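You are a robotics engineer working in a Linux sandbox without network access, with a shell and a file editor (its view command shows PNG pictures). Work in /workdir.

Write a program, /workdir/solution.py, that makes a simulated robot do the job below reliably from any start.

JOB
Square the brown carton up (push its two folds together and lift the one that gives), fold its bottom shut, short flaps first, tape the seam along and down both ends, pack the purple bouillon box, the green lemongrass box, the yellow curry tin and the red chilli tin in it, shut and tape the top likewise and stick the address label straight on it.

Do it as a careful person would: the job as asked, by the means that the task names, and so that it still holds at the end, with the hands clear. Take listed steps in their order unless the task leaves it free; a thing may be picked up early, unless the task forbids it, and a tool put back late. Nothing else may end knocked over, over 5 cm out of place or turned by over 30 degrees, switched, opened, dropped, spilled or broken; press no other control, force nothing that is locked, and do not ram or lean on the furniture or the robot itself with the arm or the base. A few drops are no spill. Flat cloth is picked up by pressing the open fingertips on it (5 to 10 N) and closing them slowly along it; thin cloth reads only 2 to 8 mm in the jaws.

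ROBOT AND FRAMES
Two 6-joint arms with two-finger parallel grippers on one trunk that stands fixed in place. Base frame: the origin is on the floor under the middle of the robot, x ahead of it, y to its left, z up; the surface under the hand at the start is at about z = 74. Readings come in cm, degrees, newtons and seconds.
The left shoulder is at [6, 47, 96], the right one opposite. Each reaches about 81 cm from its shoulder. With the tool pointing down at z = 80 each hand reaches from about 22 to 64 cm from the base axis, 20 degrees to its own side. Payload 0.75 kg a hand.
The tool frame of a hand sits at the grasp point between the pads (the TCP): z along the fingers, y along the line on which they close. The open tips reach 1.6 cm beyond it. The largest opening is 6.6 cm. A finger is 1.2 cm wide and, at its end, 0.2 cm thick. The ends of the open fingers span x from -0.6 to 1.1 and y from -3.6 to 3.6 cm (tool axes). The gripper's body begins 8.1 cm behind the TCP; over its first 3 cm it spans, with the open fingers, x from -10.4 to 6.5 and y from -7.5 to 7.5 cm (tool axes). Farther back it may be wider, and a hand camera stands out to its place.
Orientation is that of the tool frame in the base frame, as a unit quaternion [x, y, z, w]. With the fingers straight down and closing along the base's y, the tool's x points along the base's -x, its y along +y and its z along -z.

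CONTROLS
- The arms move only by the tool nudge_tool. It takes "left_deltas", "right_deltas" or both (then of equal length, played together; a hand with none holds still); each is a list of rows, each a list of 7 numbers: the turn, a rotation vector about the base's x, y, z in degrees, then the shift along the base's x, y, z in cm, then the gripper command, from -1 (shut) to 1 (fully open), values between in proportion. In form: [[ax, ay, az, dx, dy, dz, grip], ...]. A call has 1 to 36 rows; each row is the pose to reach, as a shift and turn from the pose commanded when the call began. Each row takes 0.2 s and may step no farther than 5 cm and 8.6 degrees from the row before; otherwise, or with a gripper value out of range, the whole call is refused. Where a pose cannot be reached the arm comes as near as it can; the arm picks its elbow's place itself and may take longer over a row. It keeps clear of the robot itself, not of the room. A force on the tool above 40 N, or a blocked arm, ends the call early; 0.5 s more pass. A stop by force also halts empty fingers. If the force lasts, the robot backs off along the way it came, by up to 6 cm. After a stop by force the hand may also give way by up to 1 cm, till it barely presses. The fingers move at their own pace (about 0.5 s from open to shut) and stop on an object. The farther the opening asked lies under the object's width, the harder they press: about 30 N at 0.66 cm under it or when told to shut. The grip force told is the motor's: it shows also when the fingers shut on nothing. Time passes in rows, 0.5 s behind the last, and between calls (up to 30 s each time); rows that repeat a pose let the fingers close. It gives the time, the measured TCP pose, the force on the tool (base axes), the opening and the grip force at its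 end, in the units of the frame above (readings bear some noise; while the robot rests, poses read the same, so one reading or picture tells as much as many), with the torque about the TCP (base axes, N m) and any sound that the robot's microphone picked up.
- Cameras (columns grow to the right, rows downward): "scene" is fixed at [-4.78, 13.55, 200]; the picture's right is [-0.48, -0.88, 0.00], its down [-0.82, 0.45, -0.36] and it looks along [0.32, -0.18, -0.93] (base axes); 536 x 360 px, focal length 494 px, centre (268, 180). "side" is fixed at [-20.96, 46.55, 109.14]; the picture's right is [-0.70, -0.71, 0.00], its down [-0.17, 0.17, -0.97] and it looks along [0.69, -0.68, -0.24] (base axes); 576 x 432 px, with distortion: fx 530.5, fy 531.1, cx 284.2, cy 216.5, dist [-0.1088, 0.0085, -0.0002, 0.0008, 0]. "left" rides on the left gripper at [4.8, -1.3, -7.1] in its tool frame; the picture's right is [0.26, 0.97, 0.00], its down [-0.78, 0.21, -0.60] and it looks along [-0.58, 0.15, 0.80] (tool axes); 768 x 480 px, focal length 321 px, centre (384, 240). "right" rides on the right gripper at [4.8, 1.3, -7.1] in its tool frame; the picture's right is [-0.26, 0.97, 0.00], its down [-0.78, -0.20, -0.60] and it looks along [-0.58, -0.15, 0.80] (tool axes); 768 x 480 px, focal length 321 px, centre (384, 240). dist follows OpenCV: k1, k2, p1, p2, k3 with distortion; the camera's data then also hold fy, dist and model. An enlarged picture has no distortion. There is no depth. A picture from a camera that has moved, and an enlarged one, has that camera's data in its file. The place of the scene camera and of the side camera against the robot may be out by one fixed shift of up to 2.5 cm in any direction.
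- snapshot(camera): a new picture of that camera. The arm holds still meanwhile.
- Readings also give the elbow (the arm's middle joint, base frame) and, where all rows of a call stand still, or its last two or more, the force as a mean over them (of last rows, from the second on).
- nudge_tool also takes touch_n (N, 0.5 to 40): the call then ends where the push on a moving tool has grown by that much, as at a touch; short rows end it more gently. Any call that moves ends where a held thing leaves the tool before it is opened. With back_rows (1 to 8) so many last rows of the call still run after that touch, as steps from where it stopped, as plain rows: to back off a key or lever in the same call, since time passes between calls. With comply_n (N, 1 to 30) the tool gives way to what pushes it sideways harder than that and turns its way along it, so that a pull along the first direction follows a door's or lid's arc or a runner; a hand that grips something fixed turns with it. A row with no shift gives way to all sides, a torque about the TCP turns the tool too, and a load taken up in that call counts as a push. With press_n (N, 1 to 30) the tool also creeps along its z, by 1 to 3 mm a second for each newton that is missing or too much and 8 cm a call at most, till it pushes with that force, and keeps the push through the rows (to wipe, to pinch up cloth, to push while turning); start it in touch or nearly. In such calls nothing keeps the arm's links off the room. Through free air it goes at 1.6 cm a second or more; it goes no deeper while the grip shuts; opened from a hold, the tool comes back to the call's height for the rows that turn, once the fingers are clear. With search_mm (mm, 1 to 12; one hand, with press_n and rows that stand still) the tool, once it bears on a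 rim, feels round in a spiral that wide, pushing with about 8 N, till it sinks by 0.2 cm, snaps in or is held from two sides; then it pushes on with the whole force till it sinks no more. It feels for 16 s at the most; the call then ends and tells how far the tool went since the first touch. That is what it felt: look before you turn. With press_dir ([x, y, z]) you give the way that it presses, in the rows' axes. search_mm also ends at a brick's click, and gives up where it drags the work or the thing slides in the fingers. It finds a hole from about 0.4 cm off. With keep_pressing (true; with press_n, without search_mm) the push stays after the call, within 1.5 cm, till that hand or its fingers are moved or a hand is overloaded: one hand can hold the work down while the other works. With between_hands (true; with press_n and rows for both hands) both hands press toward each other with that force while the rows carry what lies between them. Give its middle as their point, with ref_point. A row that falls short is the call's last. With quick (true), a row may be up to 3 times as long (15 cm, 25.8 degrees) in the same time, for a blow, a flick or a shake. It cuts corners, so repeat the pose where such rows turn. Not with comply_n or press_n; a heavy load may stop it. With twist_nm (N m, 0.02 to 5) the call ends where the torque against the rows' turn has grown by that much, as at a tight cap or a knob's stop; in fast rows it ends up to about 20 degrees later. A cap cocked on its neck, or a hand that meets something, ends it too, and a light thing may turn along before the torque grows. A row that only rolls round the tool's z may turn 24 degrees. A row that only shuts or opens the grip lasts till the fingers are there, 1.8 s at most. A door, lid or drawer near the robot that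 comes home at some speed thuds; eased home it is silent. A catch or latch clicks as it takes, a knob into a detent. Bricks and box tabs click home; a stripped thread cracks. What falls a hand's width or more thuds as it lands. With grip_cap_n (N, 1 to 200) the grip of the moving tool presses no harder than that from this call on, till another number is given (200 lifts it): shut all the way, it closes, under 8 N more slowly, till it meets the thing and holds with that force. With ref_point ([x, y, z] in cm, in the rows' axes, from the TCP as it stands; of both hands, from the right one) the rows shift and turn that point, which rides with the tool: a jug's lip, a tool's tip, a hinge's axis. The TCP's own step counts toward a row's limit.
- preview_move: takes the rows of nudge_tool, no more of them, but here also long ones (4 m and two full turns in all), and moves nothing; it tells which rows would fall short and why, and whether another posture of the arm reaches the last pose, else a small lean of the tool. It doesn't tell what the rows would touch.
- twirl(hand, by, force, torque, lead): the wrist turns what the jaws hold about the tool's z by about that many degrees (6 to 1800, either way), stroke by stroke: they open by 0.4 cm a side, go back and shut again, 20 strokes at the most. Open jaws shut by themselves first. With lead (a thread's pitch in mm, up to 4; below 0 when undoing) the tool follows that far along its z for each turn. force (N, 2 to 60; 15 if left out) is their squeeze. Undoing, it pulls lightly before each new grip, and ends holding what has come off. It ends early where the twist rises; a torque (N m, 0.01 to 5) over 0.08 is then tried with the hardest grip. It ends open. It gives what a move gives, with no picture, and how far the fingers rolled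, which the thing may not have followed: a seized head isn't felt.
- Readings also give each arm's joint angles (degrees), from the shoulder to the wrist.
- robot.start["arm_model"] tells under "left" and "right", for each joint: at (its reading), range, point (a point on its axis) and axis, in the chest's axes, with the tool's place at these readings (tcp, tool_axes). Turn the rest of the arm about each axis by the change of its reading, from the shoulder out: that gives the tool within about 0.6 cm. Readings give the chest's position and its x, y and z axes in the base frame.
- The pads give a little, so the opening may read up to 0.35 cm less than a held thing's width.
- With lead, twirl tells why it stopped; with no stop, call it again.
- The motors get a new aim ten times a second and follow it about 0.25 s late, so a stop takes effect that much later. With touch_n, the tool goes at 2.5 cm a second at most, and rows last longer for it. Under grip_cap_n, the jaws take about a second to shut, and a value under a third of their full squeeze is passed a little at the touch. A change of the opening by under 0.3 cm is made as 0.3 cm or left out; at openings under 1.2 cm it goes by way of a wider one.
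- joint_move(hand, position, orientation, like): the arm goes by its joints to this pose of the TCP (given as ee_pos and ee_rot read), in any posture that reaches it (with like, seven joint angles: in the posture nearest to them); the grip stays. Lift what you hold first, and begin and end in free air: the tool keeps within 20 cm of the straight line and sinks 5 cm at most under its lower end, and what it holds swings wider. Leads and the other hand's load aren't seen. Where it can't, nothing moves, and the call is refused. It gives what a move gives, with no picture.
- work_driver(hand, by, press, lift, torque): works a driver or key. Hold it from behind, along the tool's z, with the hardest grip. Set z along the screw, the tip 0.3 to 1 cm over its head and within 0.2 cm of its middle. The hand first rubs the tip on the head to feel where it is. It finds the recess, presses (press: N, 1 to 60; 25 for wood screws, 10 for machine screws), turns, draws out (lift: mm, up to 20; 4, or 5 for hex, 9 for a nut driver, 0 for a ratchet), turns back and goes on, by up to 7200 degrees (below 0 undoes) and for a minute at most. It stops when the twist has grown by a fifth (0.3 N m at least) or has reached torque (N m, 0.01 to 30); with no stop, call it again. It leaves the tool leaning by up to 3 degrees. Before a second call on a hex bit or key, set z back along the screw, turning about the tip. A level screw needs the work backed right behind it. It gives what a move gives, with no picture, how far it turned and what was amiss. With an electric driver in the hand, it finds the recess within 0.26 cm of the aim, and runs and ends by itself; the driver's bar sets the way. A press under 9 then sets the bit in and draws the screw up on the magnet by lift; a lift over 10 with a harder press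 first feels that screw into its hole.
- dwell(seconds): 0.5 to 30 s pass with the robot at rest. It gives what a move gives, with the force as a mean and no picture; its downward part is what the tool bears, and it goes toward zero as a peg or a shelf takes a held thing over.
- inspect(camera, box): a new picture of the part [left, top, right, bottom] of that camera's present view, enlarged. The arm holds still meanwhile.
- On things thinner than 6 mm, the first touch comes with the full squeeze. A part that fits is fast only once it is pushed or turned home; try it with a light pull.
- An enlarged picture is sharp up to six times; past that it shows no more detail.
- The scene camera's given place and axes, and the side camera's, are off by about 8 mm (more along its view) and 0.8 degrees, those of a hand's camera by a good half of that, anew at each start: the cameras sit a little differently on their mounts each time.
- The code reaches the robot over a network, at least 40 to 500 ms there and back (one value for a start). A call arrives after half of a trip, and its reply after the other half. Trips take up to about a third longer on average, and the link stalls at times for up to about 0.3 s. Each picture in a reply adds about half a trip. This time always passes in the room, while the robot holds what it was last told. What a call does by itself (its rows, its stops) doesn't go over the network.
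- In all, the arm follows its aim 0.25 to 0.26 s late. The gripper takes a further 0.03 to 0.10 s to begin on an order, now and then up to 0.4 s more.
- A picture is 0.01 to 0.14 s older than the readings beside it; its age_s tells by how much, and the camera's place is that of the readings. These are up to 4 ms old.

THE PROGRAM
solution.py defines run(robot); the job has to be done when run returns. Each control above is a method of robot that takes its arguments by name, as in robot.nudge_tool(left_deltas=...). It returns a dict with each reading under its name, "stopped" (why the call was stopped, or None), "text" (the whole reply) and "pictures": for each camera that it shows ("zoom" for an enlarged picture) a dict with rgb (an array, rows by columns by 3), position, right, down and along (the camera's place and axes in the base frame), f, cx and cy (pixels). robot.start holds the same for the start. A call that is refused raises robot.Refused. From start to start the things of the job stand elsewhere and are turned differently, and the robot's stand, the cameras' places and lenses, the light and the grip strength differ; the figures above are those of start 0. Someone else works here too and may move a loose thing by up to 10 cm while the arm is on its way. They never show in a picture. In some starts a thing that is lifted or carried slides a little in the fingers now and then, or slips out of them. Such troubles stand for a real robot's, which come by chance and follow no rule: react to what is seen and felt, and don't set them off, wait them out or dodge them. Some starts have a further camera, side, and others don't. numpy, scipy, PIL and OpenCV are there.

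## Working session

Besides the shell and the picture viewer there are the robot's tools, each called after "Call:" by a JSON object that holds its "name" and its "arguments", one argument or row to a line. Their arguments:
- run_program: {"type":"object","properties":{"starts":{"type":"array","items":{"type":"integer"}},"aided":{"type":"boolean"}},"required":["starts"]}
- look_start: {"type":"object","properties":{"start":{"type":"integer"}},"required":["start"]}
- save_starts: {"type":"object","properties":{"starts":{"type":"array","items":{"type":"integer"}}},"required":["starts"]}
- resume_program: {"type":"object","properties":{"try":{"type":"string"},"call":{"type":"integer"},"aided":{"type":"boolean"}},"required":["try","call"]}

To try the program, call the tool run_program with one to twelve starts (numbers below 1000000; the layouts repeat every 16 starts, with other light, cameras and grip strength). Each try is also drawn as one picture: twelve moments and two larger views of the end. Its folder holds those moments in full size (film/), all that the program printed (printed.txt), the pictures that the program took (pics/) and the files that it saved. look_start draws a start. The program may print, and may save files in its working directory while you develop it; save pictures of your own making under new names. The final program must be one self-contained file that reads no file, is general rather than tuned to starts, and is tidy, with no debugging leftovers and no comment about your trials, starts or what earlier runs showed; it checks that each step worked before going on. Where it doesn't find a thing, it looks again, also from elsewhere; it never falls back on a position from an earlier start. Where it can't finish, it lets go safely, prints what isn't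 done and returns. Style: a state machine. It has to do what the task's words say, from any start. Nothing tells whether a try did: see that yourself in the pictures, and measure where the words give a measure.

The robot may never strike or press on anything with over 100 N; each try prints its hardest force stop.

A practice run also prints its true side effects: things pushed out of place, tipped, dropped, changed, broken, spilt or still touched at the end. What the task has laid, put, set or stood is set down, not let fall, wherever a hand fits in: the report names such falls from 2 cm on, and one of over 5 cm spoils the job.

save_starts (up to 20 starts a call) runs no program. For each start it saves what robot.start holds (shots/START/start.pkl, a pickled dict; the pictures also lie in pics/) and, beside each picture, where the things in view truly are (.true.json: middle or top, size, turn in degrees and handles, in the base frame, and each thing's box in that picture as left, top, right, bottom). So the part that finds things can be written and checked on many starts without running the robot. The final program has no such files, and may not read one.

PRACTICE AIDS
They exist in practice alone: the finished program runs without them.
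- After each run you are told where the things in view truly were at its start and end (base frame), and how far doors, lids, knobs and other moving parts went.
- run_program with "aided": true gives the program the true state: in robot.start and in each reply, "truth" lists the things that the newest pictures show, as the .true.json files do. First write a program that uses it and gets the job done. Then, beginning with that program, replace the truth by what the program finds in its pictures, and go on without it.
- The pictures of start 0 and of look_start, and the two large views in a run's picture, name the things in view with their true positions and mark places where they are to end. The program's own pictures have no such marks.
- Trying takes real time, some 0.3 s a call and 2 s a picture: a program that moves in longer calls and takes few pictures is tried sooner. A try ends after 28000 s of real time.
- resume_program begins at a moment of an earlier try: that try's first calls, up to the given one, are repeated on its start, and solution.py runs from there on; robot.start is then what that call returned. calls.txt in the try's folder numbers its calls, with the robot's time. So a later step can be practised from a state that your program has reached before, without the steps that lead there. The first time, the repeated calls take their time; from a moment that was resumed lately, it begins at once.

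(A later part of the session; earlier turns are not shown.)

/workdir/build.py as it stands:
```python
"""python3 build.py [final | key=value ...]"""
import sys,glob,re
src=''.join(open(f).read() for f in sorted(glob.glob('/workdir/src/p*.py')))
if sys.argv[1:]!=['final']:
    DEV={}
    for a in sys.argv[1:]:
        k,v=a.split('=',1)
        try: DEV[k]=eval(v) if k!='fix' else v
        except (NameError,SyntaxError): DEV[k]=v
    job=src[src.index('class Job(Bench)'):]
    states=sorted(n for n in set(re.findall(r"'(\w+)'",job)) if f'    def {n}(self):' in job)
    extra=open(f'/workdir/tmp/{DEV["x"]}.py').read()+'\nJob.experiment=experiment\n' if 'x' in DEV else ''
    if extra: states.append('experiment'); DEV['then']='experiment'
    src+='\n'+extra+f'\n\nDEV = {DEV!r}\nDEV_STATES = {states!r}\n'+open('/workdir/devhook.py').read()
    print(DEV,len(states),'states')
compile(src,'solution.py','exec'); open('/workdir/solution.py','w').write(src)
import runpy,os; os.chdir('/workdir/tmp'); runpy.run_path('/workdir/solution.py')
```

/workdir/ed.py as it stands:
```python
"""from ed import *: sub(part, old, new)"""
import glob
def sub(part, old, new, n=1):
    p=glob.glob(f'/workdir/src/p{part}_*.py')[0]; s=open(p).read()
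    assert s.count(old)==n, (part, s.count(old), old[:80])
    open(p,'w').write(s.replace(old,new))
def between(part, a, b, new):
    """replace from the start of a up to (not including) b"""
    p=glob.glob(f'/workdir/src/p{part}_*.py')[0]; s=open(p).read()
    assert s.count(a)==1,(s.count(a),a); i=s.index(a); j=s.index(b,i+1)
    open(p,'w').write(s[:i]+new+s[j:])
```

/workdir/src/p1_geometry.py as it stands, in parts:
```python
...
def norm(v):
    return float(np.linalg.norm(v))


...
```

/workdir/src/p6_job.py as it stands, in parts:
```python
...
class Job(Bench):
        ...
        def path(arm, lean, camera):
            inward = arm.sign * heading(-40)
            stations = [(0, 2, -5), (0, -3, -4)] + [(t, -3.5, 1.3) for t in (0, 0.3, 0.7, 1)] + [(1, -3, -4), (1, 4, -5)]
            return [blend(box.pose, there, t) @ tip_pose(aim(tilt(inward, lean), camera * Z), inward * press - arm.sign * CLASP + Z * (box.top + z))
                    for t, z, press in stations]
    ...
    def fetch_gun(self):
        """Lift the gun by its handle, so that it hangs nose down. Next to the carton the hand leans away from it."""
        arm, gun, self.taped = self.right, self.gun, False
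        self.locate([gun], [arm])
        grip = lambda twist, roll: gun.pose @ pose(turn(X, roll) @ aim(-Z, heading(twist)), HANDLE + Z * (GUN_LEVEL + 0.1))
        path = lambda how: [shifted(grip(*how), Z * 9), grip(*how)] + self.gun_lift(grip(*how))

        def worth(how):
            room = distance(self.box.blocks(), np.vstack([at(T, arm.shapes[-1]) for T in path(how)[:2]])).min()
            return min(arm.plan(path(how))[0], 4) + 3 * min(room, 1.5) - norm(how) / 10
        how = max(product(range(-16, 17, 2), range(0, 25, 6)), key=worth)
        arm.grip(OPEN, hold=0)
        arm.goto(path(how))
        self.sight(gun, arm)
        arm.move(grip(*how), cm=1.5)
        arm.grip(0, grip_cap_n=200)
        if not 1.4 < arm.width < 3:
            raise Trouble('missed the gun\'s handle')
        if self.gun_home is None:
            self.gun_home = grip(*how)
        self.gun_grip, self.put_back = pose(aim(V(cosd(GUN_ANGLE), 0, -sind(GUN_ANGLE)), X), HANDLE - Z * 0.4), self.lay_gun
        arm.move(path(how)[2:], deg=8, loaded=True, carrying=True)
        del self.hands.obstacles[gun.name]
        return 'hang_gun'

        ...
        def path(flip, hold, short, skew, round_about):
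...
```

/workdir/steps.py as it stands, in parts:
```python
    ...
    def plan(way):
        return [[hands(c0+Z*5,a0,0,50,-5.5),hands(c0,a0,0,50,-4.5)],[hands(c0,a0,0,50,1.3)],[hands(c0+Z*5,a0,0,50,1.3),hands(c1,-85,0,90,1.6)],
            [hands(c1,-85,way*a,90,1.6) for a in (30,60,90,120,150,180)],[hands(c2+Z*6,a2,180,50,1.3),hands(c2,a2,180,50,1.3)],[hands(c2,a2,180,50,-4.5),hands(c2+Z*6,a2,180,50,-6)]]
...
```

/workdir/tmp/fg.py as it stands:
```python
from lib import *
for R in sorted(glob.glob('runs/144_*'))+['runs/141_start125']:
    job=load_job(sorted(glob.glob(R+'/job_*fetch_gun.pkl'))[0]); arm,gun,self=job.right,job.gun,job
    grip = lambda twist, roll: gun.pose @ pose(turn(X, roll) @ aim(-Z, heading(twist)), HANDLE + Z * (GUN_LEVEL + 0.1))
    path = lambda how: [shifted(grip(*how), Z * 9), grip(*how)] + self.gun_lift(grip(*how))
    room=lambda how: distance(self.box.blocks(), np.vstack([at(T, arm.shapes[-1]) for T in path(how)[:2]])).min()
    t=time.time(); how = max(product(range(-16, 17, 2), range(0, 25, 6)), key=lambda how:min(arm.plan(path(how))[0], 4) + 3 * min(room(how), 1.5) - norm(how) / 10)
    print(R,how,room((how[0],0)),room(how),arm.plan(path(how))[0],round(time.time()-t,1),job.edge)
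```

```bash
cd /workdir && python3 - <<'EOF'
from ed import *
sub(6,"return min(arm.plan(path(how))[0], 4) + 3 * min(room, 1.5) - norm(how) / 10","return min(arm.plan(path(how))[0], 4) + 6 * min(room, 1.3) - norm(how) / 10")
sub(6,"product(range(-16, 17, 2), range(0, 25, 6))","product(range(-18, 17, 2), range(0, 19, 6))")
EOF
sed -i 's/3 \* min(room(how), 1.5)/6 * min(room(how), 1.3)/; s/range(-16, 17, 2), range(0, 25, 6)/range(-18, 17, 2), range(0, 19, 6)/' tmp/fg.py; PYTHONPATH=.:$PYTHONPATH python3 tmp/fg.py; sed -n 1,250p src/p6_job.py
```

```text
runs/144_start120 (-18, 12) -0.14337896591520227 1.122468890140862 3.8458823696843467 0.9 28.42481362656738
runs/144_start121 (-6, 0) 12.60854044466356 12.60854044466356 5.168786339163404 0.9 22.281426551061028
runs/144_start122 (0, 0) 20.433585416657696 20.433585416657696 13.809209880637908 1.0 16.045402638462996
runs/144_start123 (0, 0) 7.254030741337388 7.254030741337388 5.631298130663595 0.8 22.333645412475512
runs/144_start124 (4, 0) 18.977511809839477 18.977511809839477 4.853642299389236 1.0 23.013919490028446
runs/144_start126 (6, 0) 14.696712290836944 14.696712290836944 4.9488005149126195 1.0 26.88370152155998
runs/144_start129 (4, 0) 18.75930948494606 18.75930948494606 4.476623631556379 0.9 16.215793928367955
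runs/144_start131 (-2, 0) 11.734129976894662 11.734129976894662 5.306579507861585 0.9 24.029005167169835
runs/141_start125 (0, 0) 25.655078408859417 25.655078408859417 12.846980934240548 1.1 27.728283747746282


# ------------------------------------------------------------------- the job

TASKS = ('square the carton', 'fold its bottom', 'tape its bottom', 'pack the goods', 'fold its top', 'tape its top', 'stick the label on')
PINCH_U, SCOOP_TILT, SCOOP_DEPTH, TUBE, BENT, FLAP_LOAD = 13.0, 50, 2.3, 25.2, 7, 6.8
GUN_ANGLE, RESCUES, PATIENCE = 41, 6, 22
CLASP = V(11.35 - 3.3 * sind(40), 3.3 * cosd(40) - 7.85, 0)


class Job(Bench):
    """Each state is a method that does one step, checks it and names the next state."""

    # Where to go on after trouble in a state, if not in the same one.
    AFTER_TROUBLE = dict(calibrate='survey', stand_up='make_room', square='make_room', long_flaps='short_flaps',
                         fetch_gun='find_gun', hang_gun='find_gun', tape='find_gun', return_gun='find_gun', check_tape='hold_shut')

    def __init__(self, robot):
        super().__init__(robot)
        self.done, self.depth, self.gun_home, self.gun_grip, self.sag = 0, None, None, None, None
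        self.taped, self.rescues = False, 0

    def run(self, state='survey'):
        effort = {}
        while state:
            stage = state, self.done, len(self.packed)
            effort[stage] = effort.get(stage, 0) + 1
            if effort[stage] > PATIENCE:
                self.let_go()
                break
            try:
                state = getattr(self, state)()
            except (Trouble, self.hands.robot.Refused) as trouble:
                print(f'{state}: {trouble}')
                effort[stage] += 3
                self.let_go()
                state = self.AFTER_TROUBLE.get(state, state)
        left_over = TASKS[self.done:] + ('put the gun back',) * (self.gun_home is not None)
        print(f'Not done: {", ".join(left_over)}.' if left_over else 'The carton is packed, taped and labelled.')

    def let_go(self):
        """Put down what is held, open the hands and take them away; each part is tried whatever the others do."""
        def clear(arm):
            arm.held = np.zeros((0, 3))
            arm.goal = arm.pose
            arm.grip(min(OPEN, arm.width + 2.5), grip_cap_n=200)
            if self.hands.room(arm, arm.q) < 3 or arm.tip[2] < TABLE + 15:
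                back = shifted(arm.goal, -4 * arm.goal[:3, 2])
                arm.move([back, shifted(back, Z * 6)], cm=1.5, loaded=True)

        def attempt(step, *args):
            try:
                step(*args)
            except (Trouble, self.hands.robot.Refused) as trouble:
                print(f'while letting go: {trouble}')
        put_back, self.put_back = self.put_back, None
        for _ in range(2):
            if put_back and any(arm.jaws == 0 and arm.width > 1.4 for arm in self.hands.arms):
                attempt(put_back)
        for step, arm in product((clear, self.park), (self.right, self.left)):
            attempt(step, arm)

    # Looking round

    def survey(self):
        self.eyes.forget()
        self.hands.obstacles = {'unseen': [block(np.eye(4), (19, 85), (-100, 100), (0, 84))]}
        self.park(self.left, self.right)
        for view in self.views(self.flat.region, self.hands.arms):
            place = self.flat.seek(view)
            if place is not None:
                self.eyes.errors[30:] = place
                if self.eyes.calibrate(view if view.arm else self.eyes.scene(at(on_table(*place), FLAT_CARTON), 9), FLAT_CARTON):
                    return 'calibrate'
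        raise Trouble('did not find the flat carton')

    def calibrate(self):
        """Picture the carton from widely different postures, which shows each joint's offset."""
        middle, rng = at(on_table(*self.eyes.errors[30:]), (7.5, 0, 0)), self.hands.rng
        for arm in self.hands.arms:
            postures = []
            while len(postures) < 40:
                eye = middle + rng.uniform((max(-24, 21 - middle[0]), -25, 22), (14, 25, 38)) + Y * 8 * arm.sign
                T = arm.look_pose(eye, middle + rng.normal(0, (4, 4, 0)), heading(rng.uniform(0, 360)) + Z * rng.uniform(-0.3, 0.5))
                postures += [q for q in arm.postures(T) if arm.margin(q) > 8 and abs(q[3]) < 120 and self.hands.room(arm, q) > 5][:1]
            spread, chosen = np.array(postures) * (1, 1, 1, 0.6, 1, 0.3), [0]
            while len(chosen) < 9:
                chosen.append(int(np.linalg.norm(spread[:, None] - spread[chosen], axis=2).min(1).argmax()))
            fitted = 0
            while chosen:
                k = min(chosen, key=lambda k: np.abs(postures[k] - arm.q).sum())
                chosen.remove(k)
                arm.travel(postures[k])
                self.hands.call('dwell', seconds=0.5)
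                fitted += self.eyes.calibrate(self.eyes.hand(arm, balance=True), FLAT_CARTON)
            self.park(arm)
            if fitted < 6:
                raise Trouble(f'the {arm.side} camera\'s pictures of the carton do not agree')
        return 'take_stock'

    def take_stock(self):
        for things in ([self.flat], self.goods + [self.label], [self.gun]):
            self.locate(things, self.hands.arms)
        del self.hands.obstacles['unseen']
        self.edge = min(thing.points[:, 0].min() for thing in self.goods + [self.flat])
        self.border = min(22, max(good.points[:, 1].max() for good in self.goods) + 2.5)
        self.work = V(np.clip(self.edge + 11.5, 40, 41), -14.5, -46)
        return 'make_room'

    # Squaring the carton

    @staticmethod
    def scoop_pose(T, v, z):
        return T @ tip_pose(aim(tilt(Y, SCOOP_TILT), X), V(PINCH_U, v, z), 3.5)

    @staticmethod
    def raising(T, table, *stages):
        """Tool poses under the carton's near edge, by its angle, by how far its far edge has slid on and by the opening."""
        return [T @ pose(aim(tilt(Y, min(SCOOP_TILT, 92 - BENT - a)), X), V(PINCH_U, 12.7 + slid, table + 0.5) - TUBE * V(0, cosd(a), -sind(a)))
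                @ pose(p=(0, -width / 2, SCOOP_DEPTH - TIP)) for a, slid, width in stages]

    def scoop_path(self, T):
        return [self.scoop_pose(T, -13.8, z) for z in (8, 0)] + self.raising(T, 0, (5, 0, OPEN), (45, 1, 0), (90, -13, 0))

    def holding_down(self, T, blocks):
        """The left hand's way down onto the flat carton, as near to the right hand as it reaches, or None."""
        for x, y in ((3, -2), (1, -3), (-1, -4), (-3, -4)):
            p = at(T, (x, y, 1.2))
            for lean in (25, 35, 44):
                path = [tip_pose(aim(tilt((p - self.left.shoulder) * (1, 1, 0), lean), -Z), p + Z * z) for z in (7, 0)]
                if self.hands.allows(self.left, path, blocks, OPEN):
                    return path
        return None

    def sweep(self, place):
        """Places that the flat carton passes on its way to a new one. It turns with the hand only while it slides,
        so a turn on the spot goes by a detour toward the robot."""
        start, end = (T @ pose(p=7.5 * X) for T in (self.flat.pose, on_table(*place)))
        cm, degrees = gap(start, end)
        detour = -4 * X * (cm < 4 and degrees > 2)
        return [place_of(shifted(blend(start, end, t), detour * (1 - abs(2 * t - 1))) @ pose(p=-7.5 * X)) for t in np.linspace(0, 1, 5)]

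    def in_the_way(self, blocks):
        return [good for good in self.goods if distance(blocks, at(good.pose, good.hull)).min() < 0.4]

    def scoop_place(self):
        """The nearest place of the flat carton at which the right hand has room to scoop it up."""
        rim = grid(*self.flat.extents[0][:2], (1, 1), 9)[::9]
        fixed, now = self.gun.blocks() + self.label.blocks(), at(self.flat.pose, rim)
        low, high = np.minimum(now.min(0), (0, -49, 0)), np.maximum(now.max(0), (63, 20, 99))
        room = min(0.8, distance(fixed, now).min() - 0.05)
        moves = [(np.hypot(x, y) + 0.3 * abs(a), x, y, a) for x in np.arange(-9, 18, 1.5) for y in np.arange(-12, 13, 1.5) for a in range(-24, 41, 4)]
        best = None
        for cost, x, y, a in sorted(moves):
            if best and cost > best[0]:
                break
            middle = at(self.flat.pose, 7.5 * X) + (x, y, 0)
            place = place_of(pose(turn(Z, self.flat.place[2] + a), middle) @ pose(p=-7.5 * X))
            T, spare = on_table(*place), 0.9 * (cost > 0)
            start = self.scoop_pose(T, -13.8, 0)
            hand = at(start, self.right.shapes[-1])
            if min(start[0, 3] - self.edge + 1.5, distance(FURNITURE[1:], hand).min() + 0.3, distance(fixed, hand).min() - 0.5) < spare:
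                continue
            hold = self.right.plan(self.scoop_path(T))[0] > 5 + spare * 3 and self.holding_down(shifted(T, V(1, -1, 0) * (0.4 + 0.6 * spare)), fixed)
            if not hold:
                continue
            way = self.sweep(place)
            swept = np.vstack([at(on_table(*p), rim) for p in way])
            if distance(fixed, swept).min() > room and (swept >= low - 0.1).all() and (swept <= high + 0.1).all():
                blocks = [b for p in way[1:] if cost > 0 for b in self.flat.blocks(p)]
                blocks += [block(T, (2, 22), (-28, -12), (0, 5)), block(hold[1], (-3, 8), (-4, 4), (-12, -6))]
                cost += 7 * len(self.in_the_way(blocks))
                if not best or cost < best[0]:
                    best = cost, place, blocks
        if not best:
            raise Trouble('no room to pick the carton up')
        return best[1:]

    def make_room(self):
        """Clear the goods from where the carton is worked on, and draw it to where it can be picked up."""
        self.park(self.left, self.right)
        self.locate([self.flat] + self.goods, self.hands.arms)
        place, needed = self.scoop_place()
        needed += [block(on_table(*self.work), (-15, 15), (-15, 15), (0, 18), 15)]
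        blocking = self.in_the_way(needed) or [good for good in self.goods if not self.gettable(good, good.place)]
        if blocking:
            if not any(self.move_aside(good, needed) for good in blocking):
                self.no_plan('no free place for the goods')
            return 'make_room'
        if norm(place - self.flat.place) < 0.1:
            return 'stand_up'
        arm, old = self.right, self.flat.place
        away = bearing(at(self.flat.pose, 7.5 * X) - arm.shoulder) - old[2]
        K = tip_pose(aim(tilt(heading(away), 15), -heading(away)), V(7.5, 0, 1.0))
        arm.grip(OPEN, hold=0)
        arm.goto([shifted(self.flat.pose @ K, Z * 6), on_table(*place) @ K])
        self.sight(self.flat, arm)
        arm.move(shifted(self.flat.pose @ K, Z * 1.0))
        arm.feel(-Z, 3)
        sink = arm.goal[2, 3] - (self.flat.pose @ K)[2, 3] - 0.3
        arm.move([shifted(on_table(*p) @ K, Z * sink) for p in self.sweep(place)], cm=1, deg=3, loaded=True)
        arm.shift(Z * 7, loaded=True)
        self.park(arm)
        self.locate([self.flat], self.hands.arms)
        if norm(self.flat.place - place) > 0.7 * norm(old - place) + 0.7:
            raise Trouble('the carton did not follow the hand')
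        return 'make_room'

    def stand_up(self):
        """While the left hand holds the carton down, slide a finger under its back flap; raise it on its far edge and grip it."""
        left, arm = self.hands.arms
        self.hands.move({}, {left: OPEN, arm: OPEN}, hold=0)
        arm.goto(self.scoop_path(self.flat.pose))
        self.sight(self.flat, arm)
        hold = self.holding_down(self.flat.pose, self.hands.blocks(['carton']))
        if not hold:
            raise Trouble('no place to hold the carton down')
        left.goto(hold)
        left.move(shifted(hold[1], Z * 0.8), cm=2)
        left.feel(-Z, 3.5)
        press = -Z * 2.3 + unit((left.shoulder - left.tip) * (1, 1, 0)) * 1.3
        left.shift(press, cm=0.8, loaded=True)
        self.sight(self.flat, arm)
        arm.move(self.scoop_pose(self.flat.pose, -13.8, 0.8), cm=2)
        table = at(arm.feel(-Z, 3), (0, 3.5, TIP))[2] - TABLE
        eased = max(0.25, arm.lag[2] + arm.force[2] / 32)
        scoop = lambda *steps: [self.scoop_pose(T, v, table + z) for v, z in steps]
        for farther in (0, 0.4, 0.8):
            T = self.flat.pose @ pose(p=Y * farther)
            arm.move(scoop((-14.2, 4.5)) * (farther > 0) + scoop((-13.8 - farther, eased), (-11.8, eased + 0.05)), cm=0.35, loaded=True)
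            arm.move(scoop((-11.5, 1.8), (-10.7, 4.5)), cm=0.4, hold=10, loaded=True)
            if -arm.force[2] > FLAP_LOAD:
                break
        arm.move(scoop((-11.3, 1.0), (-10.3, 0.7)), cm=0.7, loaded=True)
        if arm.lag @ T[:3, 1] > 0.9 or arm.force[2] > 14:
            raise Trouble('the finger did not get under the flap')
        left.move([shifted(left.goal, -1.3 * press), shifted(left.goal, Z * 10 - press)], cm=1.5, loaded=True)
        self.park(left)
        stages = [(a, a / 45, np.interp(a, (10, 33, 37), (OPEN, 1.3, 0))) for a in np.linspace(6, 39, 18)]
        stages += stages[-1:] * 3
        arm.play(self.raising(T, table, *stages), [width for *_, width in stages], loaded=True)
        if not 0.06 < arm.width < 0.55:
            raise Trouble('the back flap is not between the fingers')
        rise = self.raising(T, table, (55, -2, 0), (70, -7, 0), (90, -13, 0))
        arm.move([shifted(R, Z * z) for R, z in zip(rise, (1, 2.5, 2.5))], cm=2, loaded=True, carrying=True)
        arm.shift(Z * (TABLE + TUBE - 1.5 - arm.tip[2]), cm=0.7, loaded=True)
        arm.grip(1.4)
        arm.shift(-Z * 2.3, cm=0.6, loaded=True)
        arm.grip(0, hold=2)
        if arm.width < 0.06:
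```

```bash
cd /workdir && python3 build.py && df -h /workdir | tail -1 && du -sh runs | tail -1 && cp -r src tmp/src_145
```

```text
{} 20 states
/dev/vda        252G  9.1G   73G  12% /
7.5G	runs
```

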